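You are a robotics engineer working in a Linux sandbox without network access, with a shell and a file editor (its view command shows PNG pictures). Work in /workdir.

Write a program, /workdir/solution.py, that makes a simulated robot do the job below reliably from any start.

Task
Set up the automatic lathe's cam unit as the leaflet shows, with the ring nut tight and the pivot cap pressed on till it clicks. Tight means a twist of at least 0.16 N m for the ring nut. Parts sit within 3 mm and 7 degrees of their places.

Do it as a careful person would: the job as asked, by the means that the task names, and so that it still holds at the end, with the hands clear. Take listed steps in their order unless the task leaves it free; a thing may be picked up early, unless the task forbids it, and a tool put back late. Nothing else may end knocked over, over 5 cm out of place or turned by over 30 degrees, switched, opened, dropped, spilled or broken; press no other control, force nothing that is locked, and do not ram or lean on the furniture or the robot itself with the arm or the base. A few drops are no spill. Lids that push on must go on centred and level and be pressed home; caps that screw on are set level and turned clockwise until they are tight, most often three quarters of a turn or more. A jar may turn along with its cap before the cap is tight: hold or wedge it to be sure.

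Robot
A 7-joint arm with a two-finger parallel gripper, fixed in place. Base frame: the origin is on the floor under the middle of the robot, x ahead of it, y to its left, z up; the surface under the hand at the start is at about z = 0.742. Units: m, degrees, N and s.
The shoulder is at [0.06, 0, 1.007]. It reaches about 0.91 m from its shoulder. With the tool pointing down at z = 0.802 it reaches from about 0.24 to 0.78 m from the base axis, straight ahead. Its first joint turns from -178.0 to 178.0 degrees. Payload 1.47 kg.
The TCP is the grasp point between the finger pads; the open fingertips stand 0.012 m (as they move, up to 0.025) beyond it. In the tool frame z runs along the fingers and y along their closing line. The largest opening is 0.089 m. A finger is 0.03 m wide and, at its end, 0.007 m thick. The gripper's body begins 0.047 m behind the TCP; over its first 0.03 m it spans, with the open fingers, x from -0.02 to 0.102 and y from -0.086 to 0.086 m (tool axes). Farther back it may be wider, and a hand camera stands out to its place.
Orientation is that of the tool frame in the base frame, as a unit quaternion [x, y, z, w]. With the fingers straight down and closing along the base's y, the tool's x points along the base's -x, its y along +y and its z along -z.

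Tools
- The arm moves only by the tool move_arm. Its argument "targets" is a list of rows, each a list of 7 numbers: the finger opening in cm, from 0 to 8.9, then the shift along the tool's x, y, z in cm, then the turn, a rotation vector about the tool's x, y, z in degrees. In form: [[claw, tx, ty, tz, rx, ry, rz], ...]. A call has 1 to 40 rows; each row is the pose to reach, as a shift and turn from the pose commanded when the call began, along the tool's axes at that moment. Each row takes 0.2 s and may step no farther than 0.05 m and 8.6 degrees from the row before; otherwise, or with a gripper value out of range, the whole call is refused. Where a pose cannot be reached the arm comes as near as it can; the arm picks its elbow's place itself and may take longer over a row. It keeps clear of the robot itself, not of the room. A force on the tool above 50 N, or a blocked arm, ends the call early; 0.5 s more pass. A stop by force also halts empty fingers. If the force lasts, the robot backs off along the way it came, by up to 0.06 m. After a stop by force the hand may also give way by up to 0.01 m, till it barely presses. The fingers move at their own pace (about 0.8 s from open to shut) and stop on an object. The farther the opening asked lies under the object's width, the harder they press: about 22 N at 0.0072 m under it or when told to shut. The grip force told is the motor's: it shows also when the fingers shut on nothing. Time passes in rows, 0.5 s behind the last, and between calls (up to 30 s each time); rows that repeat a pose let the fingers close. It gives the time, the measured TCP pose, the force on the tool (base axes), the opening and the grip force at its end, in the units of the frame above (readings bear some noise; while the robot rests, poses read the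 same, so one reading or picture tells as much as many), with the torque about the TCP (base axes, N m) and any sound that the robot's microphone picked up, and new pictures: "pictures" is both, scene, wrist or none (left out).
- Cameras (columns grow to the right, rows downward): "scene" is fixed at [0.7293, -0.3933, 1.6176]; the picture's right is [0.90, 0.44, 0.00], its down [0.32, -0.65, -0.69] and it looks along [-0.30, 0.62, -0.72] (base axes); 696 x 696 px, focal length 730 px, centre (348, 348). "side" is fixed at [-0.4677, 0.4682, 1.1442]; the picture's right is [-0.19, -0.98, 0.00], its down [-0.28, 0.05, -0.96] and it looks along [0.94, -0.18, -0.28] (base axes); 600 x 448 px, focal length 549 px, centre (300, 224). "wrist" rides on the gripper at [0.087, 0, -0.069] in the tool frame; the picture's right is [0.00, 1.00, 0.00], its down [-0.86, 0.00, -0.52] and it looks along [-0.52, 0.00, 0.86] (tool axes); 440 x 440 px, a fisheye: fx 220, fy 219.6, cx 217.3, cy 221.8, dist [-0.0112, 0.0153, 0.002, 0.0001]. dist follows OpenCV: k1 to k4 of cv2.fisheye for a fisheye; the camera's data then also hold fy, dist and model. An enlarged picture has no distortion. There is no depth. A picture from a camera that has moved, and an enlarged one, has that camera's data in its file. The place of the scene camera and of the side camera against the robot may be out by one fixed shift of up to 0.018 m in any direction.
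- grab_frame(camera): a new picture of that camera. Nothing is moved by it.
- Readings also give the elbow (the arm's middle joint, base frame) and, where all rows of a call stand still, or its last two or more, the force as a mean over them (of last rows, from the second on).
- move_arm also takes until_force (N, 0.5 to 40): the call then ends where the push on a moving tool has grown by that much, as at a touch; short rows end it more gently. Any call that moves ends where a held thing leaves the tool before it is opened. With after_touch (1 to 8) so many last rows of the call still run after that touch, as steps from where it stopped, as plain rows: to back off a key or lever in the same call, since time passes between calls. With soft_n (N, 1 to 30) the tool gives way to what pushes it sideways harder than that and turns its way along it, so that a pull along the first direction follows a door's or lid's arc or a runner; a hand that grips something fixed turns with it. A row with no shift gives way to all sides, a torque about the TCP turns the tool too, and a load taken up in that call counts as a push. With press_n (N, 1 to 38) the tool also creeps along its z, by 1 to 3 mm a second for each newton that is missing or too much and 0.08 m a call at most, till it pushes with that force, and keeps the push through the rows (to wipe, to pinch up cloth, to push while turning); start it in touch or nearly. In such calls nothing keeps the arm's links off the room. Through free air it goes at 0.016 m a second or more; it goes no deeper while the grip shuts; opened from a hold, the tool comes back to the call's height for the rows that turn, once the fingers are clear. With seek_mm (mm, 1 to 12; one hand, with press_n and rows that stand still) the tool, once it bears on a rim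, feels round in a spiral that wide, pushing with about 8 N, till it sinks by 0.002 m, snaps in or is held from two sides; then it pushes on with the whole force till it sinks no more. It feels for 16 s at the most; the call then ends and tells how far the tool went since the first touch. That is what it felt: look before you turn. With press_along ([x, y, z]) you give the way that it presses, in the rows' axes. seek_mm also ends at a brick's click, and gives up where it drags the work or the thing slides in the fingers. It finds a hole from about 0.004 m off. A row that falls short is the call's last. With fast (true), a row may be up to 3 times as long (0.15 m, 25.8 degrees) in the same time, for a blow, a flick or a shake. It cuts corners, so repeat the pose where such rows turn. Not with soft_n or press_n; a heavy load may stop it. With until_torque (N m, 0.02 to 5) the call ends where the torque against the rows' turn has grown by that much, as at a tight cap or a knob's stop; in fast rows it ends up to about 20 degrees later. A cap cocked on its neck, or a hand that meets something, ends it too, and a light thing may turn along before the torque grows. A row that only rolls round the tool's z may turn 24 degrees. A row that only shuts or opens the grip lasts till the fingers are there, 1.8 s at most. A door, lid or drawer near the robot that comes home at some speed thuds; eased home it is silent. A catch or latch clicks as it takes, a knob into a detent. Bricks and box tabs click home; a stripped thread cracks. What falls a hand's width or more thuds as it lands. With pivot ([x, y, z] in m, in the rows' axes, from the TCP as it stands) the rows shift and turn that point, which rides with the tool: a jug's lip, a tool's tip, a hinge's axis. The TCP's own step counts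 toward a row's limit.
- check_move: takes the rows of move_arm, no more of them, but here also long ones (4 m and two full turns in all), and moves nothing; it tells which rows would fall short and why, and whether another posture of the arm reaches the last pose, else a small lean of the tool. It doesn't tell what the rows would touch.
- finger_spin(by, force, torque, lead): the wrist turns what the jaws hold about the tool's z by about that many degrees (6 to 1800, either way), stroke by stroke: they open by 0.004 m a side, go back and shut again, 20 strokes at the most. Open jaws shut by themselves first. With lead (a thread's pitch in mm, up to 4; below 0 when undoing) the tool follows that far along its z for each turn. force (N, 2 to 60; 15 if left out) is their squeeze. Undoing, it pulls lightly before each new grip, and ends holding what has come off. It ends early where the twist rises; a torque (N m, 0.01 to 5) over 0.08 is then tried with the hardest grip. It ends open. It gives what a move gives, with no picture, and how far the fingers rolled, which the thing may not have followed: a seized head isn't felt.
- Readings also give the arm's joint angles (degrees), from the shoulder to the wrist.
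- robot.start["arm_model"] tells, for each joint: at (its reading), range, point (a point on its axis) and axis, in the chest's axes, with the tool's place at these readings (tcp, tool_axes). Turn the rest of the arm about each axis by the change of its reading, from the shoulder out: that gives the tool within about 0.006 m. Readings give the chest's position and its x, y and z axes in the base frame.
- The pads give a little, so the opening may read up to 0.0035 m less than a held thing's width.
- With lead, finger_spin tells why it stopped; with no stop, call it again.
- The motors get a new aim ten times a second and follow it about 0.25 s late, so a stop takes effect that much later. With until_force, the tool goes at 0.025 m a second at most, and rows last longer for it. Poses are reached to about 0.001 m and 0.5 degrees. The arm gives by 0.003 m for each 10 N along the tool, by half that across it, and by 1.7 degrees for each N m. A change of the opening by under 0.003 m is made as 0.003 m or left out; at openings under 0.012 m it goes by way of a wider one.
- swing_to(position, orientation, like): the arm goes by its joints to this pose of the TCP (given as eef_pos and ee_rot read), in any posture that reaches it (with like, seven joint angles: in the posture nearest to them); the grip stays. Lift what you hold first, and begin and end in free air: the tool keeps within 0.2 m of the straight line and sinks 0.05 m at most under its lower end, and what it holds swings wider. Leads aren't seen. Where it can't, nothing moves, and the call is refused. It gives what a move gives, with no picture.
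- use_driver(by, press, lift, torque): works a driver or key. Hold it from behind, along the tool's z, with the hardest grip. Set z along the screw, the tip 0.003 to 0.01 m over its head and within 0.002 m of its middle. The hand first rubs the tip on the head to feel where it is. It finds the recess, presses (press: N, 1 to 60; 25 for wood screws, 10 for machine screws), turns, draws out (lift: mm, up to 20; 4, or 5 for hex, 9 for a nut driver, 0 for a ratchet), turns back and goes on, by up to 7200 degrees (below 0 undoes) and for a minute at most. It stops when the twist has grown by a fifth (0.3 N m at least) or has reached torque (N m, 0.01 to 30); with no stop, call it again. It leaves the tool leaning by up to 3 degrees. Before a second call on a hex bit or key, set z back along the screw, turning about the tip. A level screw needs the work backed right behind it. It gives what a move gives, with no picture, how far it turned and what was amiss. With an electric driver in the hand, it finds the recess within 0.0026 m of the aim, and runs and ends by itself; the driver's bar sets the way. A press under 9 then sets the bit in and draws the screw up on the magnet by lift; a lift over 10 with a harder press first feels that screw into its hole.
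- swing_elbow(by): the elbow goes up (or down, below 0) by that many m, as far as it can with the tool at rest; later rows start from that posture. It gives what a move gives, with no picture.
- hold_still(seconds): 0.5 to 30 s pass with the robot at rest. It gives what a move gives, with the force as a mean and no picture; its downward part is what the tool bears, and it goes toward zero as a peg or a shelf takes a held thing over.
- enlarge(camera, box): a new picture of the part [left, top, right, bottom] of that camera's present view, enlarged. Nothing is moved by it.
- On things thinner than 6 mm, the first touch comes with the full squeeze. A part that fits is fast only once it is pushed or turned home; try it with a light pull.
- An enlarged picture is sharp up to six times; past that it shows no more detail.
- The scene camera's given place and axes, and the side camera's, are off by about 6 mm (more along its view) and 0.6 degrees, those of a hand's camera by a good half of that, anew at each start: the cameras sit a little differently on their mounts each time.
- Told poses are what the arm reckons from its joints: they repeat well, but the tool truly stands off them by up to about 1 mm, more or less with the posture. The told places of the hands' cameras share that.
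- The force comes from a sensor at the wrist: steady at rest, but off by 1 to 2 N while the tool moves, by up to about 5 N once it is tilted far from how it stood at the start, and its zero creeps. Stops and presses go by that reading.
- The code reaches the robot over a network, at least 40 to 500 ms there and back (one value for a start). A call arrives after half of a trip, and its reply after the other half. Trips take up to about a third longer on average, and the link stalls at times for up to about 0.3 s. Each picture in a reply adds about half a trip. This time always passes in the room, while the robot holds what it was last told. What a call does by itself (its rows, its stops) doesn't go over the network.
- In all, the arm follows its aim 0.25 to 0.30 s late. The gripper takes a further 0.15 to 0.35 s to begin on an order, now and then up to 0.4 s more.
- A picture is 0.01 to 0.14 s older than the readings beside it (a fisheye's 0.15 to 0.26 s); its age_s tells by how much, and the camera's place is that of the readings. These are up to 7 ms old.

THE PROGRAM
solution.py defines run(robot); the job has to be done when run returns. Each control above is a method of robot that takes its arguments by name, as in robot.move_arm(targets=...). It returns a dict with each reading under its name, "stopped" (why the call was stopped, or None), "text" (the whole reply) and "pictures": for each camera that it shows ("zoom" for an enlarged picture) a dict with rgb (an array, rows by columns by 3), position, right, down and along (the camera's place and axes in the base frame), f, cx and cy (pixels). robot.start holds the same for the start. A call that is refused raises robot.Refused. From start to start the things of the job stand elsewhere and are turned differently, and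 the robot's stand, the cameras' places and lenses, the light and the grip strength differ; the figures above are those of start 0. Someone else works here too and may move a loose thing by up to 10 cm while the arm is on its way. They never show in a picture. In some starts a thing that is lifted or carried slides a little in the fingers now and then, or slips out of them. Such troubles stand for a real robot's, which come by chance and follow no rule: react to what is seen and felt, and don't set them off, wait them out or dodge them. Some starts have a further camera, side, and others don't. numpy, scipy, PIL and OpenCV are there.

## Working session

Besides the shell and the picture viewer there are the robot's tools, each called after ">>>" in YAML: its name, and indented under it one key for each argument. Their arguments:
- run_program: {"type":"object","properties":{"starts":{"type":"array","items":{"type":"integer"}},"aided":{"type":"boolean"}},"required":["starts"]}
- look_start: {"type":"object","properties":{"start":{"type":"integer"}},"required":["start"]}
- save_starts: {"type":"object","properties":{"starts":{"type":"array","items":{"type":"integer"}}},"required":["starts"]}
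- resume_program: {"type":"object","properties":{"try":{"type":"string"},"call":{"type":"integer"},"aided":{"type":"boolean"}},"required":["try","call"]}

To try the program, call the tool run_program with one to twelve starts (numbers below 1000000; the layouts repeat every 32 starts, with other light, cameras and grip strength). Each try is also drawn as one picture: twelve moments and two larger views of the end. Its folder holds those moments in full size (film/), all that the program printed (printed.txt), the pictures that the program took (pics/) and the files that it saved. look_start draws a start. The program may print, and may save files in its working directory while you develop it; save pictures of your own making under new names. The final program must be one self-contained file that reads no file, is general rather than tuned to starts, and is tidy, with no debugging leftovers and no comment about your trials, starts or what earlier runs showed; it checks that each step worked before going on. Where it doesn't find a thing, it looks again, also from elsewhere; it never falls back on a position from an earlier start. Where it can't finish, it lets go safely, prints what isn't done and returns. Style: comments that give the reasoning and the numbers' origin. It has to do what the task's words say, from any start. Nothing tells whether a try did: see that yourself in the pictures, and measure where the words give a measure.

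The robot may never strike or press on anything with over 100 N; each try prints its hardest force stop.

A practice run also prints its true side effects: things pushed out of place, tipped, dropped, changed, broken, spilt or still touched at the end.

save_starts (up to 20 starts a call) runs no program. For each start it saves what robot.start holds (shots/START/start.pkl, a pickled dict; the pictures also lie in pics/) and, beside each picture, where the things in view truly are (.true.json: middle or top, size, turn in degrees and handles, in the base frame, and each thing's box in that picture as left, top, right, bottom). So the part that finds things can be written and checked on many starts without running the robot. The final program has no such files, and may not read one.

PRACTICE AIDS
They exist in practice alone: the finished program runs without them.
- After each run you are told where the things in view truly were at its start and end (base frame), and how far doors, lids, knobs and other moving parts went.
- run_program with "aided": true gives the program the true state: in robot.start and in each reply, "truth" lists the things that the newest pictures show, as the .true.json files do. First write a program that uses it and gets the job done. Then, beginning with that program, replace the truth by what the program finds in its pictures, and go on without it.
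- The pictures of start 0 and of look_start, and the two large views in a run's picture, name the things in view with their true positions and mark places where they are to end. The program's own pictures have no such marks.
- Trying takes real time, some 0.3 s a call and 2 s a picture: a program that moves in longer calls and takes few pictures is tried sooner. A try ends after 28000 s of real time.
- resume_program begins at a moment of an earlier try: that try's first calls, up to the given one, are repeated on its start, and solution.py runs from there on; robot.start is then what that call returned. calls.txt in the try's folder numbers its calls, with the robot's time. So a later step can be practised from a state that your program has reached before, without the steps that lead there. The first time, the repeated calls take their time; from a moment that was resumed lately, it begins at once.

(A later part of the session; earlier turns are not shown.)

```bash
cd /workdir && sed -n 1,560p solution.py
```

```text
"""Set up the automatic lathe's cam unit as its leaflet shows.

The leaflet's order: worm wheel, red, yellow and blue cam onto the flatted shaft (white
marks over the plate's white line), ring nut, spacer onto the pivot post, three levers
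(roller at the cams, fork round the guide pin), pivot cap.

Everything is found with the hand camera. Colour blobs on the bench tell roughly where
the parts lie; wire models fitted to edges in enlarged pictures tell it to a few tenths
of a millimetre, on the bench, in the fingers and once more when they are seated.
A part that has been moved or has slipped is sought anew; one that lies tipped or hemmed in
is first turned up or put into the open.

Lengths are in mm, angles in degrees, forces in N. A pose is x, y, z, yaw, pitch and roll.
"""
from dataclasses import dataclass, replace
from itertools import takewhile

import cv2
import numpy as np
from scipy.ndimage import distance_transform_edt, gaussian_filter1d
from scipy.optimize import least_squares
from scipy.spatial import cKDTree
from scipy.spatial.transform import Rotation

UP = np.array([0.0, 0.0, 1.0])
BENCH_GUESS = 742.0     # the task's figure, good to 10 mm; used only until it is measured


class Failure(Exception):
    """The job can't go on."""


class Retry(Exception):
    """This attempt at a part has failed, but a fresh one may work."""


# ---------------------------------------------------------------- geometry

def wrap(angle):
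    return (angle + 180.0) % 360.0 - 180.0


def heading(v):
    return float(np.degrees(np.arctan2(v[1], v[0])))


def toward(angle):
    return np.array([np.cos(np.radians(angle)), np.sin(np.radians(angle)), 0.0])


def apart(a, b):
    """The distance between points or poses as seen from above."""
    return np.linalg.norm(a[..., :2] - b[..., :2], axis=-1)


def apart_from_all(points, others):
    """Each point's distance from the nearest of the others, as seen from above."""
    return cKDTree(others[:, :2]).query(points[:, :2])[0]


def turn(rotvec):
    return cv2.Rodrigues(np.radians(np.asarray(rotvec, float)))[0]


def rotvec_of(matrix):
    return Rotation.from_matrix(matrix).as_rotvec(degrees=True)


def make_pose(position, yaw, pitch=0.0, roll=0.0):
    return np.array([*position, yaw, pitch, roll], float)


def axes_of(pose):
    return turn([0, 0, pose[3]]) @ turn([0, pose[4], 0]) @ turn([pose[5], 0, 0])


def pose_from(position, axes):
    return make_pose(position, *Rotation.from_matrix(axes).as_euler("ZYX", degrees=True))


def placed(points, pose, scale=1.0):
    return scale * np.asarray(points, float) @ axes_of(pose).T + pose[:3]


def compose(frame, pose):
    """A pose that is given in a frame, as seen from outside that frame."""
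    return pose_from(placed(pose[:3], frame), axes_of(frame) @ axes_of(pose))


def inverse(pose):
    return pose_from(-pose[:3] @ axes_of(pose), axes_of(pose).T)


def moved(pose, shift=(0, 0, 0), yaw=0.0):
    return pose + make_pose(shift, yaw)


def at_height(pose, z):
    return moved(pose, (z - pose[2]) * UP)


# ---------------------------------------------------------------- pictures

class View:
    """A picture with its camera. `mount` (3 shifts, 3 turns) corrects the told place."""

    def __init__(self, picture, mount=np.zeros(6)):
        self.picture = picture
        self.rgb = picture["rgb"].astype(np.float32)
        self.size = np.array(self.rgb.shape[1::-1])
        told = np.column_stack([picture[k] for k in ("right", "down", "along")])
        self.told_axes = Rotation.from_matrix(told).as_matrix()
        self.focal = np.array([picture["f"], picture.get("fy", picture["f"])])
        # The told centre counts from the first pixel's corner, arrays from its middle.
        self.centre = np.array([picture["cx"], picture["cy"]]) - 0.5
        self.set_mount(mount)
        # Most of a picture is even, so its median slope is that of its grain.
        slope = np.gradient(cv2.GaussianBlur(self.rgb, (0, 0), sigmaX=0.75, sigmaY=1.4), axis=1)
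        self.grain = np.median(steepness(slope, 0))

    def set_mount(self, mount):
        self.eye = 1000 * np.asarray(self.picture["position"]) + self.told_axes @ mount[:3]
        self.axes = self.told_axes @ turn(mount[3:])

    def project(self, points):
        p = (points - self.eye) @ self.axes
        if self.picture.get("model") == "fisheye":
            r = np.maximum(np.hypot(p[..., 0], p[..., 1]), 1e-9)
            angle = np.arctan2(r, p[..., 2])
            gain = angle * np.polyval([*self.picture["dist"][::-1], 1], angle ** 2) / r
        else:
            gain = 1 / np.maximum(p[..., 2], 1e-9)
        return p[..., :2] * gain[..., None] * self.focal + self.centre

    def shows(self, pixels, margin=3):
        return np.all((pixels > margin) & (pixels < self.size - 1 - margin), axis=-1)

    def sample(self, pixels, image=None):
        return cv2.remap(self.rgb if image is None else image, pixels.astype(np.float32), None,
                         cv2.INTER_CUBIC, borderMode=cv2.BORDER_REPLICATE)

    def pixels_per_mm(self, point):
        return self.focal[0] / ((point[:3] - self.eye) @ self.axes[:, 2])


# A wire model is an array with a row for each edge point: the point, a second point a
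# little farther along the edge, and a sign: +1 or -1 where the left side (seen from
# above) is known to be the brighter or the darker one, 0 for any change of colour.

def line(a, b, count, sign=0):
    a, b = np.array(a, float), np.array(b, float)
    points = a + np.outer(np.arange(1, count + 1) / (count + 1), b - a)
    ahead = points + 0.1 * (b - a) / np.linalg.norm(b - a)
    return np.column_stack([points, ahead, np.full(count, sign)])


def arc(centre, radius, count, start=0.0, end=360.0, sign=0):
    t = np.radians(start + (end - start) * (np.arange(count) + 0.5) / count)
    points, ahead = (centre + radius * np.column_stack([np.cos(a), np.sin(a), 0 * a])
                     for a in (t, t + 0.01))
    return np.column_stack([points, ahead, np.full(count, sign)])


def white_patch(x0, x1, y0, y1, counts):
    corners = [(x0, y0, 0), (x1, y0, 0), (x1, y1, 0), (x0, y1, 0), (x0, y0, 0)]
    return np.vstack([line(a, b, n, 1) for a, b, n in zip(corners, corners[1:], counts)])


def drawn(view, wires, pose, scale):
    """The pixels of a wire model's points, and the normals there (to the edges' left)."""
    pixels = view.project(placed(wires[:, :3], pose, scale))
    along = view.project(placed(wires[:, 3:6], pose, scale)) - pixels
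    along /= np.linalg.norm(along, axis=1, keepdims=True)
    return pixels, np.column_stack([along[:, 1], -along[:, 0]])


def steepness(slope, sign):
    """Hue weighs threefold: sheen can make a black part as bright as the bench, but not green."""
    grey = slope.mean(-1)
    return np.where(sign != 0, grey * sign, np.hypot(grey, 3 * slope.std(-1)))


def contrast(slope, level, sign, floor=0.0):
    """Edge strength from colour slopes, relative to the brightness so that edges on black
    parts count too; the 30 grey levels keep their grain from counting."""
    return (steepness(slope, sign) - floor) / (level.mean(-1) + 30)


def find_edges(view, wires, pose, scale, reach):
    """The best edge within `reach` pixels across each wire point: pixel, normal, strength."""
    pixels, normals = drawn(view, wires, pose, scale)
    steps = np.arange(-reach - 3, reach + 3.01, 0.25)
    across = pixels[:, None] + normals[:, None] * steps[:, None]
    # The mean over five pixels along the edge quiets the grain without blurring the edge.
    along = normals[:, None, ::-1] * [1, -1]
    level = np.mean([view.sample(across + k * along) for k in (-2, -1, 0, 1, 2)], axis=0)
    slope = 4 * gaussian_filter1d(level, 3.0, axis=1, order=1)
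    strength = contrast(slope, level.mean(1, keepdims=True), wires[:, 6:], 2 * view.grain)
    before, here, after = strength[:, :-2], strength[:, 1:-1], strength[:, 2:]
    steps = steps[1:-1]
    peaks = (here >= before) & (here > np.maximum(after, 0)) & (np.abs(steps) <= reach)
    best = np.argmax(np.where(peaks, here * np.exp(-(steps / reach) ** 2), -1), axis=1)
    a, b, c = (v[np.arange(len(best)), best] for v in (before, here, after))
    found = peaks.any(1) & view.shows(pixels)
    # The vertex of the parabola through the peak and its two neighbours.
    offset = steps[best] + 0.125 * (a - c) / np.minimum(a - 2 * b + c, -1e-9)
    return pixels + normals * np.where(found, offset, 0)[:, None], normals, np.where(found, b, 0)


def edge_errors(view, wires, pose, scale, edges):
    """Pixel distances of the wires from their edges; faint edges weigh less."""
    pixels, normals, strength = edges
    miss = ((view.project(placed(wires[:, :3], pose, scale)) - pixels) * normals).sum(1)
    return miss * np.clip(strength / 0.04, 0, 1)


def search(view, model, poses, scale, radius, step=0.8):
    """Of these poses, each shifted up to `radius` sideways, the one most on edges."""
    blur = max(0.5 * step * view.pixels_per_mm(poses[0]), 1.0)
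    level = cv2.GaussianBlur(view.rgb, (0, 0), blur)
    slope_v, slope_u = (blur * g for g in np.gradient(level, axis=(0, 1)))
    ticks = step * np.arange(-round(radius / step), round(radius / step) + 1)
    shifts = np.array([(x, y, 0) for x in ticks for y in ticks if np.hypot(x, y) <= radius])
    best_score, best_pose = -np.inf, None
    for pose in poses:
        wires = model(view, pose)
        normals = drawn(view, wires, pose, scale)[1]
        pixels = view.project(placed(wires[:, :3], pose, scale) + shifts[:, None])
        u, v = np.moveaxis(np.clip(np.rint(pixels), 0, view.size - 1).astype(int), -1, 0)
        slope = slope_u[v, u] * normals[:, :1] + slope_v[v, u] * normals[:, 1:]
        # Saturating makes many fair edges beat a few glaring ones.
        votes = np.tanh(contrast(slope, level[v, u], wires[:, 6]) / 0.08)
        scores = (votes * view.shows(pixels)).mean(1)
        if scores.max() > best_score:
            best_score, best_pose = scores.max(), pose + [*shifts[scores.argmax()], 0, 0, 0]
    return best_pose


def refine(view, model, pose, scale, doubt):
    """Pull a pose onto the picture's edges. `doubt` is how far each of its six figures may
    be off. Gives the pose and the share of the wires that then lie on an edge."""
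    prior, per_mm = pose, view.pixels_per_mm(pose)
    # The reach starts at twice the search's step and shrinks, so that stray edges drop out.
    for reach in np.maximum(per_mm * np.array([1.5, 1.0, 0.6, 0.4]), 1.5):
        wires = model(view, pose)
        edges = find_edges(view, wires, pose, scale, reach)

        def errors(change):
            miss = edge_errors(view, wires, prior + change * doubt, scale, edges) / (reach / 3)
            return np.concatenate([miss / np.sqrt(1 + miss ** 2), change / 2])

        pose = prior + least_squares(errors, (pose - prior) / doubt, method="lm",
                                     xtol=1e-4, ftol=1e-4).x * doubt
    pixels, _, strength = find_edges(view, wires, pose, scale, reach)
    miss = np.linalg.norm(pixels - drawn(view, wires, pose, scale)[0], axis=1)
    # 0.012 is a step of some 3 percent in brightness, more than the bench's mottling has.
    return pose, float(np.mean((strength > 0.012) & (miss < 0.7 * reach)))


# ---------------------------------------------------------------- the parts

# A part is a few convex pieces, each given by its corners, and the wires that show on its
# upper and its lower faces. Its frame has its origin under its bore; seated, its axes are
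# those of the unit. The kit's dimensions were triangulated in hand camera pictures. They all
# share one scale factor, which is measured anew from the plate's label and line.

def lathe(*profile, x=0.0):
    """A round piece with this profile of (radius, height)."""
    return np.vstack([arc([x, 0, z], radius, 48)[:, :3] for radius, z in profile])


def drum(radius, low, high, chamfer=0.0, x=0.0):
    return lathe((radius - chamfer, low), (radius, low + chamfer),
                 (radius, high - chamfer), (radius - chamfer, high), x=x)


def block(xs, ys, zs):
    return np.array([(x, y, z) for x in xs for y in ys for z in zs], float)


def cam_pieces(*lobes):
    """Hub, base circle and lobes; a lobe's radius runs evenly between its (angle, radius)."""
    pieces = [drum(15.3, 5.0, 15.0, 0.2), drum(20.4, 0, 5.6)]
    for angles, radii in (zip(*lobe) for lobe in lobes):
        steps = np.union1d(angles, np.arange(angles[0], angles[-1], 6))
        pieces.append(np.array([np.interp(a, angles, radii) * toward(a) + z * UP
                                for a in steps for z in (0, 5.6)]))
    return pieces


def keyed_bore(z):
    return np.vstack([arc(z * UP, 9.65, 36, -42, 222), line((-6.2, -6.9, z), (6.2, -6.9, z), 12)])


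def keyed_top(z, rim_points):
    """A keyed hub's rim (faint where brass meets brass), its D-shaped bore, and the white
    mark on the flat's side. The mark has no sign, as shining brass can be brighter than it."""
    mark = [line((x, -15.0, z), (x, -7.4, z), 10) for x in (-1.0, 1.0)]
    return np.vstack([arc(z * UP, 15.3, rim_points), keyed_bore(z), *mark])


def silhouette(eye, pieces, spacing):
    """Wires along the outline that convex pieces make together, as seen from `eye`."""
    axes = np.linalg.svd(eye[None])[2].T        # the first one lies along the line of sight
    hulls = []
    for corners in pieces:
        seen = (corners - eye) @ axes
        flat = np.float32(np.linalg.norm(eye) * seen[:, 1:] / seen[:, :1])
        order = cv2.convexHull(flat, returnPoints=False)[:, 0]
        hulls.append(np.hstack([flat, corners])[np.append(order, order[0])])
    wires = []
    for hull in hulls:
        run = np.append(0, np.cumsum(apart(hull[1:], hull[:-1])))
        stops = np.arange(spacing / 2, run[-1] - 0.1, spacing)
        here, ahead = (np.column_stack([np.interp(stops + lead, run, c) for c in hull.T])
                       for lead in (0, 0.1))
        outer = np.ones(len(stops), bool)
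        for other in (h for h in hulls if h is not hull):
            inward = np.diff(other[:, 1::-1], axis=0) * [-1, 1]
            outer &= np.any(here[:, :2] @ inward.T < (other[1:, :2] * inward).sum(1), axis=1)
        wires.append(np.column_stack([here[:, 2:], ahead[:, 2:], 0 * stops])[outer])
    return np.vstack(wires)


def points_in(piece):
    """Points all round a convex piece at its foot, waist and top, and some inside it."""
    rim = silhouette(200 * UP, [piece], 3)[:, :3]
    plan = np.vstack([rim, (rim[::3] + piece.mean(0)) / 2, piece.mean(0)]) * [1, 1, 0]
    heights = np.linspace(piece[:, 2].min(), piece[:, 2].max(), 3)
    return np.vstack([plan + z * UP for z in heights])


@dataclass(eq=False)
class Part:
    name: str
    pieces: list
    top: np.ndarray
    underside: np.ndarray
    hold: float         # the fingertips' height over its foot: clear of disc or bench
    rests: tuple        # pitch and roll of the ways it can lie on the bench, upright first
    round: bool = False

    def __post_init__(self):
        self.corners = np.vstack(self.pieces)
        self.height = self.corners[:, 2].max()
        self.span = np.hypot(*self.corners[:, :2].T).max()
        self.points = np.vstack([points_in(piece) for piece in self.pieces])

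    def model(self, scale, hidden=None):
        """The wire model as search() and refine() want it. `hidden` may tell which of its
        points, in the base frame, are covered by something else."""
        def wires(view, pose):
            eye = (view.eye - pose[:3]) @ axes_of(pose) / scale
            # A face that is seen at under 15 degrees shows too little.
            faces = [face for face, up in ((self.top, 1), (self.underside, -1))
                     if up * (eye[2] - face[0, 2]) > 0.26 * np.linalg.norm(eye)]
            found = np.vstack([silhouette(eye, self.pieces, np.sqrt(self.span) / 3), *faces])
            return found[~hidden(placed(found[:, :3], pose, scale))] if hidden else found
        return wires

    def resting(self, point, scale, *angles):
        """Its pose with these angles, its middle over the point and its lowest corner as
        high as the point."""
        pose = make_pose(0 * UP, *angles)
        middle = placed(self.height / 2 * UP, pose, scale)
        return moved(pose, point[:3] - [*middle[:2], placed(self.corners, pose, scale)[:, 2].min()])


FACES = ((0, 0), (0, 180))
FACES_AND_SIDE = (*FACES, (0, 90))
WHEEL = Part("worm wheel", [drum(15.3, 8.0, 16.6, 0.2), drum(25.6, 0, 8.1)],
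             keyed_top(16.4, 12), keyed_bore(0), 9.8, FACES)
RED, YELLOW, BLUE = (
    Part(name, cam_pieces(*lobes), keyed_top(14.8, 48), keyed_bore(0), 7.0, FACES)
    for name, *lobes in (
        ("red cam", [(20, 20.4), (165, 35.9), (181, 20.4)]),
        ("yellow cam", [(5, 20.4), (50, 32.4), (125, 32.4), (170, 20.4)]),
        ("blue cam", [(-5, 20.4), (28, 32.5), (34, 32.5), (85, 22.3)],
         [(100, 22.3), (152, 32.6), (157, 32.6), (196, 20.4)])))
NUT = Part("ring nut", [drum(14.9, 4.1, 15.0, 0.6), drum(9.3, 0, 5.0, 0.5)],
           arc(14.4 * UP, 5.85, 20, sign=-1),
           np.vstack([arc(0.3 * UP, 9.1, 20), arc(1.0 * UP, 5.85, 20, sign=1)]),
           4.0, FACES_AND_SIDE, round=True)
SPACER = Part("lever spacer", [drum(9.65, 0, 16.6, 0.5)],
              arc(15.9 * UP, 4.85, 20, sign=-1), arc(0.7 * UP, 4.85, 20, sign=1),
              6.0, ((0, 0), (0, 90)), round=True)
CAP = Part("pivot cap", [lathe((8.4, 0), (8.8, 0.4), (8.8, 14.8), (5.6, 17.5))],
           arc(17.5 * UP, 5.6, 12), arc(0 * UP, 5.25, 20, sign=1),
           3.5, FACES_AND_SIDE, round=True)
# Hub, roller, arm, fork and its tines. On its back a lever may dip by 10 at the roller.
LEVER = Part("follower lever",
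             [drum(9.7, 0, 15.0, 0.6), drum(8.3, 0.9, 5.3, 0.5, x=-50.0),
              block((-46, 0), (-5.5, 5.5), (0.4, 5.2)), block((0, 30.4), (-6.8, 6.8), (0.4, 5.2)),
              *(block((29, 43.4), (3.25 * side, 6.9 * side), (0.4, 5.2)) for side in (1, -1))],
             np.vstack([arc(14.0 * UP, 4.85, 16, sign=-1), arc([-50.0, 0, 7.1], 2.75, 10)]),
             arc(1.0 * UP, 4.85, 16, sign=1),
             3.5, (*FACES_AND_SIDE, (0, -90), (-10, 180)))


# How far the six figures of a pose may be off: lying on a known level, on a rod, anyhow.
LYING = np.array([5, 5, 0.02, 10, 0.05, 0.05])
SEATED = np.array([0.3, 0.3, 0.7, 5, 0.1, 0.1])
LOOSE = np.array([3, 3, 3, 5, 3, 3])


def best_fit(fits):
    return max(fits, key=lambda fit: fit[1])


def fit_near(view, model, guesses, scale, radius, doubt):
    """The best pose within `radius` of one of the guesses, and its share of seen edges."""
    if len(guesses) * radius ** 2 > 600:        # a large search goes by a coarse grid first
        rough = search(view, model, guesses, scale, radius, step=1.6)
        guesses, radius = [moved(rough, yaw=a) for a in (0, -1.5, 1.5, -3, 3)], 2.4
    return refine(view, model, search(view, model, guesses, scale, radius), scale, doubt)


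def fit_resting(view, part, near, scale, radius):
    """The pose and share of a part near that pose on the bench, whichever way it lies."""
    fits = []
    for pitch, roll in part.rests:
        # Yaws that look alike are fitted apart, as only the fine fit can tell between them.
        if part is LEVER:
            groups = [near[3] + end + np.arange(-9, 10, 3) for end in (0, 180)]
        elif part.round and roll != 90:
            groups = [[0]]
        else:
            groups = np.split(np.arange(0, 360, 6), 6 if part.round else 2)
        for yaws in groups:
            guesses = [part.resting(near, scale, yaw, pitch, roll) for yaw in yaws]
            fits.append(fit_near(view, part.model(scale), guesses, scale, radius, LYING))
    return best_fit(fits)


# ---------------------------------------------------------------- the unit

# The unit's frame: origin on the plate's top at the shaft, x along the levers toward the
# guide pin; the white line runs along -y.
PLATE_X, PLATE_Y, PLATE_THICKNESS = (-55.5, 129.5), (-62.5, 43.0), 15.3
BOLTS = [(x, y, 0) for x in (-43.5, 117.5) for y in (-49.5, 30.5)]
COLLAR = 3.0            # the height of the collars on which the two stacks rest
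LABEL, WHITE_LINE = (27.72, 92.64, -60.8, -46.82), (-1.0, 1.0, -52.0, -20.0)
LABEL_MIDDLE = np.array([60.2, -53.8, 0.0])
MARKINGS_MIDDLE = np.array([45.0, -42.0, 0.0])
MARKINGS = np.vstack([white_patch(*LABEL, (24, 10, 24, 10)),
                      white_patch(*WHITE_LINE, (1, 14, 0, 14))])


@dataclass(frozen=True)
class Rod:
    tip: tuple
    radius: float
    collar_radius: float


SHAFT = Rod((0.0, 0.0, 79.5), 9.4, 19.0)
POST = Rod((50.0, -29.8, 75.5), 4.7, 12.0)
PIN = Rod((85.1, -29.8, 60.5), 2.7, 2.7)


class Unit:
    """The plate with all that stands on it, in the base frame."""

    def __init__(self, pose, scale):
        self.pose, self.scale = pose, scale
        self.bench = pose[2] - PLATE_THICKNESS * scale
        self.stacks = {SHAFT: [], POST: [], PIN: []}
        self.markings = [self.place(block(m[:2], m[2:], [0])) for m in (LABEL, WHITE_LINE)]
        self.pieces = [self.place(drum(8, 0, 6) + at) for at in BOLTS]
        # Points to keep the hand away from, by the rod that they belong to.
        plate = block(np.linspace(*PLATE_X, 38), np.linspace(*PLATE_Y, 22), [0])
        self.points = {None: [self.place(plate), *(bolt[::8] for bolt in self.pieces)]}
        for rod in self.stacks:
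            foot, height = np.array([*rod.tip[:2], 0]), rod.tip[2]
            self.pieces += [self.place(foot + drum(rod.radius, 0, height)),
                            self.place(foot + drum(rod.collar_radius, 0, COLLAR))]
            self.points[rod] = [self.place(arc(foot + z * UP, rod.radius, 12)[:, :3])
                                for z in np.linspace(0, height, 12)]

    def place(self, points):
        return placed(points, self.pose, self.scale)

    def over_plate(self, points):
        x, y, _ = np.moveaxis(placed(points, inverse(self.pose)) / self.scale, -1, 0)
        return (PLATE_X[0] < x) & (x < PLATE_X[1]) & (PLATE_Y[0] < y) & (y < PLATE_Y[1])

    def ground_under(self, point):
        return np.array([*point[:2], self.pose[2] if self.over_plate(point) else self.bench])

    def seat(self, rod):
        """The pose of the next part on a rod."""
        z = COLLAR + sum(part.height for part in self.stacks[rod])
        return make_pose(self.place((*rod.tip[:2], z)), self.pose[3])

    def add(self, part, rod):
        self.pieces += [placed(piece, self.seat(rod), self.scale) for piece in part.pieces]
        self.points[rod].append(placed(part.points, self.seat(rod), self.scale))
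        self.stacks[rod].append(part)


def fit_markings(view, pose, scale, radius):
    """The plate's pose by one picture; a loose height stands in for the unknown scale."""
    def markings(*_):
        return MARKINGS

    pose = search(view, markings, [moved(pose, yaw=a) for a in (-2, 0, 2)], scale, radius)
    for _ in range(2):
        pose, share = refine(view, markings, pose, scale, np.array([15, 15, 20, 3, 0.4, 0.4]))
    return pose, share


def calibrate(sightings, scale):
    """The plate's pose, the kit's scale and the camera's mount error that together explain
    several sightings (view, pose at this scale), with the median miss in pixels."""
    edges = [find_edges(view, MARKINGS, pose, scale, 2.0) for view, pose in sightings]
    # The task gives the mount error as about 3.5 mm and 0.35 degrees. The told tool
    # positions scatter by some 0.15 mm between postures, so each view may shift that much.
    doubt = np.array([3.5] * 3 + [0.35] * 3 + [0.15] * 3 * len(sightings))

    def misses(x):
        for (view, _), found, shift in zip(sightings, edges, x[11:].reshape(-1, 3)):
            view.set_mount(x[5:11])
            yield edge_errors(view, MARKINGS, make_pose(x[:3] + shift, x[3]), x[4], found)

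    x = np.concatenate([sightings[-1][1][:4], [scale], 0 * doubt])
    for loss in ("linear", "soft_l1"):
        x = least_squares(lambda x: np.concatenate([*misses(x), 0.4 * x[5:] / doubt]), x,
                          loss=loss, f_scale=0.5, x_scale="jac").x
    return make_pose(x[:3], x[3]), x[4], x[5:11], np.median(np.abs([*misses(x)]))


# ---------------------------------------------------------------- the bench from above

class Plan:
    """A hand camera picture laid out on a level plane, one pixel to the millimetre."""

    def __init__(self, view, middle, half, z):
        self.corner = np.array([middle[0] - half, middle[1] - half, z])
        x, y = np.meshgrid(np.arange(2 * half), np.arange(2 * half))
        points = self.corner + np.dstack([x, y, 0 * x])
        pixels = view.project(points)
        # The gripper's white shell fills the picture's foot and shows the colour cast.
        white = np.median(view.rgb[385:420, 150:290], axis=(0, 1))
        self.rgb = np.clip(view.sample(pixels) * white.mean() / white, 0, 255)
        # The open fingertips reach up to row 255; the lens goes dark 225 from its centre.
        self.seen = (view.shows(pixels) & (pixels[..., 1] < 245)
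                     & (np.linalg.norm(pixels - view.centre, axis=-1) < 220))
        self.seen[[0, -1]] = self.seen[:, [0, -1]] = False

    def point(self, pixels):
        return self.corner + np.insert(np.asarray(pixels, float), 2, 0, axis=-1)


def blobs(mask, least):
    """The pixels (column, row) of each connected patch with at least that area."""
    count, index, stats, _ = cv2.connectedComponentsWithStats(mask.astype(np.uint8))
    return [np.argwhere(index == k)[:, ::-1] for k in range(1, count)
            if stats[k, cv2.CC_STAT_AREA] >= least]
```

>>> run_program:
  starts: [16,17,18,19,20,21,22,23,24,25]
  aided: false

```text
start 16: the program ran to its end; ended at 837 s after 389 calls; force stops 0; side effects: none; picture: runs/029_start16/film.png
truly, at the start (base frame, m): worm wheel middle [0.579, 0.316, 0.751], turned -173.0 degrees; red plate cam middle [0.588, 0.45, 0.75], turned -5.0 degrees; yellow plate cam middle [0.295, 0.484, 0.75], turned 146.0 degrees; blue plate cam middle [0.294, 0.344, 0.75], turned 106.0 degrees; lever spacer middle [0.412, 0.684, 0.751], turned -66.0 degrees; follower lever middle [0.453, 0.164, 0.75], turned -47.0 degrees; follower lever middle [0.419, 0.341, 0.75], turned -34.0 degrees; follower lever middle [0.682, 0.162, 0.75], turned 35.0 degrees; ring nut middle [0.139, 0.582, 0.75], turned 41.0 degrees; pivot cap middle [0.426, 0.546, 0.752], turned -62.0 degrees
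truly, at the end (base frame, m): worm wheel middle [0.463, 0.445, 0.771], turned -51.0 degrees; red plate cam middle [0.461, 0.454, 0.787], turned -51.0 degrees; yellow plate cam middle [0.468, 0.449, 0.803], turned -51.0 degrees; blue plate cam middle [0.464, 0.446, 0.818], turned -50.0 degrees; lever spacer middle [0.472, 0.385, 0.771], turned 180.0 degrees; follower lever middle [0.467, 0.391, 0.803], turned -51.0 degrees; follower lever middle [0.467, 0.391, 0.787], turned -51.0 degrees; follower lever middle [0.467, 0.391, 0.818], turned -51.0 degrees; ring nut middle [0.463, 0.445, 0.834], turned 15.0 degrees; pivot cap middle [0.472, 0.385, 0.836], turned -82.0 degrees; leaflet middle [0.751, 0.553, 0.882], turned -47.0 degrees
All ten parts are seated, the ring nut is tight and the pivot cap has clicked.

start 17: the program ran to its end; ended at 842 s after 363 calls; force stops 0; side effects: none; picture: runs/029_start17/film.png
truly, at the start (base frame, m): worm wheel middle [0.15, 0.568, 0.75], turned -99.0 degrees; red plate cam middle [0.279, 0.503, 0.749], turned 79.0 degrees; yellow plate cam middle [0.286, 0.696, 0.749], turned 66.0 degrees; blue plate cam middle [0.365, 0.582, 0.749], turned 97.0 degrees; lever spacer middle [0.202, 0.424, 0.75], turned -73.0 degrees; follower lever middle [0.272, 0.363, 0.749], turned 118.0 degrees; follower lever middle [0.719, 0.185, 0.749], turned -99.0 degrees; follower lever middle [0.486, 0.201, 0.749], turned -160.0 degrees; ring nut middle [0.338, 0.264, 0.749], turned 177.0 degrees; pivot cap middle [0.441, 0.252, 0.75], turned -167.0 degrees
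truly, at the end (base frame, m): worm wheel middle [0.438, 0.44, 0.769], turned -42.0 degrees; red plate cam middle [0.436, 0.448, 0.786], turned -41.0 degrees; yellow plate cam middle [0.443, 0.444, 0.801], turned -41.0 degrees; blue plate cam middle [0.439, 0.442, 0.816], turned -41.0 degrees; lever spacer middle [0.457, 0.382, 0.769], turned 168.0 degrees; follower lever middle [0.451, 0.388, 0.801], turned -42.0 degrees; follower lever middle [0.451, 0.388, 0.816], turned -42.0 degrees; follower lever middle [0.451, 0.388, 0.786], turned -42.0 degrees; ring nut middle [0.438, 0.44, 0.832], turned -145.0 degrees; pivot cap middle [0.457, 0.382, 0.834], turned -170.0 degrees; leaflet middle [0.706, 0.505, 0.875], turned -50.0 degrees
All ten parts are seated, the ring nut is tight and the pivot cap has clicked.

start 18: the program ran to its end; ended at 833 s after 385 calls; force stops 0; side effects: none; picture: runs/029_start18/film.png
truly, at the start (base frame, m): worm wheel middle [0.555, 0.314, 0.741], turned -136.0 degrees; red plate cam middle [0.18, 0.405, 0.74], turned 0.0 degrees; yellow plate cam middle [0.123, 0.547, 0.74], turned 12.0 degrees; blue plate cam middle [0.348, 0.46, 0.74], turned 43.0 degrees; lever spacer middle [0.472, 0.221, 0.741], turned -125.0 degrees; follower lever middle [0.736, 0.241, 0.74], turned -107.0 degrees; follower lever middle [0.548, 0.048, 0.74], turned -37.0 degrees; follower lever middle [0.578, 0.427, 0.74], turned -49.0 degrees; ring nut middle [0.352, 0.224, 0.74], turned -150.0 degrees; pivot cap middle [0.351, 0.347, 0.741], turned -59.0 degrees
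truly, at the end (base frame, m): worm wheel middle [0.435, 0.427, 0.76], turned -40.0 degrees; red plate cam middle [0.432, 0.435, 0.777], turned -40.0 degrees; yellow plate cam middle [0.439, 0.432, 0.792], turned -39.0 degrees; blue plate cam middle [0.435, 0.429, 0.808], turned -40.0 degrees; lever spacer middle [0.455, 0.37, 0.76], turned 163.0 degrees; follower lever middle [0.449, 0.375, 0.808], turned -40.0 degrees; follower lever middle [0.449, 0.375, 0.792], turned -40.0 degrees; follower lever middle [0.45, 0.375, 0.777], turned -40.0 degrees; ring nut middle [0.435, 0.427, 0.824], turned -37.0 degrees; pivot cap middle [0.455, 0.37, 0.825], turned -95.0 degrees; leaflet middle [0.69, 0.563, 0.857], turned -32.0 degrees
follower lever: it is not in the fingers; trying again
All ten parts are seated, the ring nut is tight and the pivot cap has clicked.

start 19: the program ran to its end; ended at 963 s after 457 calls; force stops 0; side effects: none; picture: runs/029_start19/film.png
truly, at the start (base frame, m): worm wheel middle [0.312, 0.713, 0.747], turned 137.0 degrees; red plate cam middle [0.122, 0.574, 0.746], turned -91.0 degrees; yellow plate cam middle [0.247, 0.557, 0.746], turned -55.0 degrees; blue plate cam middle [0.168, 0.751, 0.746], turned -120.0 degrees; lever spacer middle [0.473, 0.163, 0.747], turned -41.0 degrees; follower lever middle [0.31, 0.45, 0.746], turned -56.0 degrees; follower lever middle [0.592, 0.293, 0.746], turned -36.0 degrees; follower lever middle [0.417, 0.324, 0.746], turned -39.0 degrees; ring nut middle [0.227, 0.394, 0.746], turned 118.0 degrees; pivot cap middle [0.515, 0.548, 0.747], turned 51.0 degrees
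truly, at the end (base frame, m): worm wheel middle [0.393, 0.526, 0.765], turned -42.0 degrees; red plate cam middle [0.39, 0.534, 0.782], turned -43.0 degrees; yellow plate cam middle [0.398, 0.53, 0.797], turned -42.0 degrees; blue plate cam middle [0.394, 0.527, 0.812], turned -42.0 degrees; lever spacer middle [0.41, 0.469, 0.765], turned -115.0 degrees; follower lever middle [0.405, 0.474, 0.797], turned -42.0 degrees; follower lever middle [0.405, 0.474, 0.782], turned -42.0 degrees; follower lever middle [0.405, 0.474, 0.812], turned -42.0 degrees; ring nut middle [0.393, 0.526, 0.827], turned 7.0 degrees; pivot cap middle [0.41, 0.469, 0.829], turned 13.0 degrees; leaflet middle [0.574, 0.727, 0.878], turned -37.0 degrees
follower lever: it is not in the fingers; trying again
All ten parts are seated, the ring nut is tight and the pivot cap has clicked.

start 20: the program ran to its end; ended at 859 s after 402 calls; force stops 0; side effects: none; picture: runs/029_start20/film.png
truly, at the start (base frame, m): worm wheel middle [0.329, 0.58, 0.755], turned -91.0 degrees; red plate cam middle [0.233, 0.53, 0.754], turned 112.0 degrees; yellow plate cam middle [0.161, 0.642, 0.754], turned -130.0 degrees; blue plate cam middle [0.053, 0.705, 0.754], turned 113.0 degrees; lever spacer middle [0.168, 0.46, 0.755], turned -177.0 degrees; follower lever middle [0.321, 0.445, 0.754], turned 52.0 degrees; follower lever middle [0.392, 0.353, 0.754], turned 12.0 degrees; follower lever middle [0.588, 0.401, 0.754], turned -134.0 degrees; ring nut middle [0.133, 0.574, 0.754], turned -142.0 degrees; pivot cap middle [0.362, 0.423, 0.756], turned 80.0 degrees
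truly, at the end (base frame, m): worm wheel middle [0.409, 0.541, 0.774], turned -44.0 degrees; red plate cam middle [0.406, 0.549, 0.79], turned -44.0 degrees; yellow plate cam middle [0.413, 0.545, 0.805], turned -44.0 degrees; blue plate cam middle [0.409, 0.543, 0.82], turned -44.0 degrees; lever spacer middle [0.423, 0.484, 0.774], turned 59.0 degrees; follower lever middle [0.418, 0.49, 0.805], turned -45.0 degrees; follower lever middle [0.418, 0.49, 0.79], turned -44.0 degrees; follower lever middle [0.418, 0.489, 0.82], turned -44.0 degrees; ring nut middle [0.408, 0.541, 0.836], turned 164.0 degrees; pivot cap middle [0.424, 0.484, 0.837], turned 37.0 degrees; leaflet middle [0.49, 0.724, 0.881], turned -34.0 degrees
lever spacer: it is not in the fingers; trying again
follower lever: it is not in the fingers; trying again
All ten parts are seated, the ring nut is tight and the pivot cap has clicked.

start 21: the program ran to its end; ended at 1028 s after 482 calls; force stops 0; side effects: none; picture: runs/029_start21/film.png
truly, at the start (base frame, m): worm wheel middle [0.468, 0.519, 0.745], turned 164.0 degrees; red plate cam middle [0.322, 0.401, 0.744], turned 4.0 degrees; yellow plate cam middle [0.221, 0.483, 0.744], turned 93.0 degrees; blue plate cam middle [0.209, 0.648, 0.744], turned 59.0 degrees; lever spacer middle [0.362, 0.588, 0.745], turned 153.0 degrees; follower lever middle [0.668, 0.111, 0.744], turned 95.0 degrees; follower lever middle [0.545, 0.215, 0.744], turned 6.0 degrees; follower lever middle [0.712, 0.299, 0.744], turned -114.0 degrees; ring nut middle [0.532, 0.081, 0.744], turned -164.0 degrees; pivot cap middle [0.659, 0.432, 0.745], turned 49.0 degrees
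truly, at the end (base frame, m): worm wheel middle [0.435, 0.399, 0.764], turned -39.0 degrees; red plate cam middle [0.432, 0.407, 0.78], turned -38.0 degrees; yellow plate cam middle [0.439, 0.403, 0.795], turned -39.0 degrees; blue plate cam middle [0.436, 0.401, 0.81], turned -39.0 degrees; lever spacer middle [0.456, 0.344, 0.764], turned -2.0 degrees; follower lever middle [0.45, 0.348, 0.81], turned -39.0 degrees; follower lever middle [0.45, 0.348, 0.78], turned -39.0 degrees; follower lever middle [0.45, 0.348, 0.795], turned -39.0 degrees; ring nut middle [0.435, 0.399, 0.826], turned -36.0 degrees; pivot cap middle [0.456, 0.343, 0.827], turned 61.0 degrees; leaflet middle [0.633, 0.61, 0.866], turned -38.0 degrees
red cam: it is no longer where it was; trying again
blue cam: it is not in the fingers; trying again
lever spacer: it is not in the fingers; trying again
follower lever: it is not in the fingers; trying again
All ten parts are seated, the ring nut is tight and the pivot cap has clicked.

start 22: the program ran to its end; ended at 791 s after 423 calls; force stops 0; side effects: none; picture: runs/029_start22/film.png
truly, at the start (base frame, m): worm wheel middle [0.608, 0.393, 0.749], turned 17.0 degrees; red plate cam middle [0.714, 0.294, 0.748], turned -84.0 degrees; yellow plate cam middle [0.785, 0.205, 0.748], turned 144.0 degrees; blue plate cam middle [0.696, 0.465, 0.748], turned 11.0 degrees; lever spacer middle [0.615, 0.26, 0.749], turned -70.0 degrees; follower lever middle [0.522, 0.036, 0.748], turned -75.0 degrees; follower lever middle [0.618, -0.059, 0.748], turned 51.0 degrees; follower lever middle [0.71, -0.161, 0.748], turned -130.0 degrees; ring nut middle [0.707, -0.042, 0.748], turned -50.0 degrees; pivot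 cap middle [0.56, 0.235, 0.749], turned 87.0 degrees
truly, at the end (base frame, m): worm wheel middle [0.702, 0.188, 0.768], turned -84.0 degrees; red plate cam middle [0.705, 0.196, 0.784], turned -84.0 degrees; yellow plate cam middle [0.708, 0.188, 0.798], turned -84.0 degrees; blue plate cam middle [0.704, 0.189, 0.813], turned -84.0 degrees; lever spacer middle [0.677, 0.135, 0.768], turned 96.0 degrees; follower lever middle [0.677, 0.142, 0.783], turned -84.0 degrees; follower lever middle [0.677, 0.143, 0.798], turned -84.0 degrees; follower lever middle [0.677, 0.143, 0.813], turned -84.0 degrees; ring nut middle [0.702, 0.188, 0.829], turned -6.0 degrees; pivot cap middle [0.677, 0.135, 0.83], turned 83.0 degrees; leaflet middle [1.009, 0.151, 0.872], turned -84.0 degrees
ring nut: it is no longer where it was; trying again
All ten parts are seated, the ring nut is tight and the pivot cap has clicked.

start 23: the program ran to its end; ended at 768 s after 381 calls; force stops 0; side effects: none; picture: runs/029_start23/film.png
truly, at the start (base frame, m): worm wheel middle [0.304, 0.531, 0.749], turned 13.0 degrees; red plate cam middle [0.356, 0.763, 0.748], turned 10.0 degrees; yellow plate cam middle [0.271, 0.437, 0.748], turned -167.0 degrees; blue plate cam middle [0.527, 0.483, 0.748], turned 45.0 degrees; lever spacer middle [0.442, 0.539, 0.749], turned 169.0 degrees; follower lever middle [0.419, 0.272, 0.748], turned -30.0 degrees; follower lever middle [0.49, 0.181, 0.748], turned -176.0 degrees; follower lever middle [0.641, 0.324, 0.748], turned 117.0 degrees; ring nut middle [0.191, 0.508, 0.748], turned -135.0 degrees; pivot cap middle [0.338, 0.466, 0.749], turned -132.0 degrees
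truly, at the end (base frame, m): worm wheel middle [0.423, 0.451, 0.768], turned -45.0 degrees; red plate cam middle [0.421, 0.459, 0.784], turned -45.0 degrees; yellow plate cam middle [0.427, 0.455, 0.799], turned -45.0 degrees; blue plate cam middle [0.423, 0.453, 0.814], turned -45.0 degrees; lever spacer middle [0.438, 0.394, 0.768], turned 57.0 degrees; follower lever middle [0.432, 0.399, 0.784], turned -45.0 degrees; follower lever middle [0.432, 0.399, 0.799], turned -45.0 degrees; follower lever middle [0.432, 0.399, 0.814], turned -45.0 degrees; ring nut middle [0.423, 0.451, 0.829], turned 177.0 degrees; pivot cap middle [0.438, 0.394, 0.831], turned -175.0 degrees; leaflet middle [0.645, 0.61, 0.867], turned -49.0 degrees
yellow cam: it is no longer where it was; trying again
All ten parts are seated, the ring nut is tight and the pivot cap has clicked.

start 24: the program ran to its end; ended at 894 s after 410 calls; force stops 0; side effects: none; picture: runs/029_start24/film.png
truly, at the start (base frame, m): worm wheel middle [0.419, 0.326, 0.758], turned 37.0 degrees; red plate cam middle [0.446, 0.558, 0.757], turned 159.0 degrees; yellow plate cam middle [0.197, 0.501, 0.757], turned -4.0 degrees; blue plate cam middle [0.245, 0.701, 0.757], turned 127.0 degrees; lever spacer middle [0.531, 0.548, 0.758], turned -30.0 degrees; follower lever middle [0.704, 0.132, 0.757], turned -124.0 degrees; follower lever middle [0.61, 0.243, 0.757], turned -47.0 degrees; follower lever middle [0.699, 0.357, 0.757], turned -6.0 degrees; ring nut middle [0.387, 0.481, 0.757], turned -163.0 degrees; pivot cap middle [0.325, 0.459, 0.759], turned -86.0 degrees
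truly, at the end (base frame, m): worm wheel middle [0.501, 0.452, 0.778], turned -43.0 degrees; red plate cam middle [0.499, 0.461, 0.795], turned -43.0 degrees; yellow plate cam middle [0.506, 0.457, 0.811], turned -43.0 degrees; blue plate cam middle [0.502, 0.454, 0.827], turned -43.0 degrees; lever spacer middle [0.519, 0.393, 0.778], turned -72.0 degrees; follower lever middle [0.513, 0.397, 0.827], turned -43.0 degrees; follower lever middle [0.513, 0.398, 0.795], turned -43.0 degrees; follower lever middle [0.513, 0.398, 0.811], turned -43.0 degrees; ring nut middle [0.501, 0.452, 0.844], turned -25.0 degrees; pivot cap middle [0.519, 0.392, 0.845], turned -111.0 degrees; leaflet middle [0.756, 0.532, 0.875], turned -44.0 degrees
All ten parts are seated, the ring nut is tight and the pivot cap has clicked.

start 25: the program ran to its end; ended at 761 s after 385 calls; force stops 0; side effects: none; picture: runs/029_start25/film.png
truly, at the start (base frame, m): worm wheel middle [0.019, 0.56, 0.739], turned 138.0 degrees; red plate cam middle [0.321, 0.618, 0.738], turned 158.0 degrees; yellow plate cam middle [0.139, 0.587, 0.738], turned 17.0 degrees; blue plate cam middle [0.217, 0.728, 0.738], turned -80.0 degrees; lever spacer middle [0.174, 0.673, 0.739], turned 163.0 degrees; follower lever middle [0.283, 0.266, 0.738], turned 159.0 degrees; follower lever middle [0.582, 0.405, 0.738], turned 140.0 degrees; follower lever middle [0.444, 0.28, 0.738], turned -121.0 degrees; ring nut middle [0.23, 0.349, 0.738], turned 148.0 degrees; pivot cap middle [0.205, 0.387, 0.739], turned 36.0 degrees
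truly, at the end (base frame, m): worm wheel middle [0.278, 0.552, 0.757], turned -47.0 degrees; red plate cam middle [0.276, 0.56, 0.773], turned -48.0 degrees; yellow plate cam middle [0.283, 0.555, 0.789], turned -48.0 degrees; blue plate cam middle [0.279, 0.553, 0.804], turned -47.0 degrees; lever spacer middle [0.29, 0.494, 0.757], turned 23.0 degrees; follower lever middle [0.285, 0.5, 0.773], turned -48.0 degrees; follower lever middle [0.285, 0.5, 0.804], turned -48.0 degrees; follower lever middle [0.285, 0.5, 0.789], turned -47.0 degrees; ring nut middle [0.278, 0.552, 0.819], turned 115.0 degrees; pivot cap middle [0.29, 0.494, 0.821], turned 38.0 degrees; leaflet middle [0.474, 0.746, 0.856], turned -44.0 degrees
blue cam: it is no longer where it was; trying again
All ten parts are seated, the ring nut is tight and the pivot cap has clicked.
```

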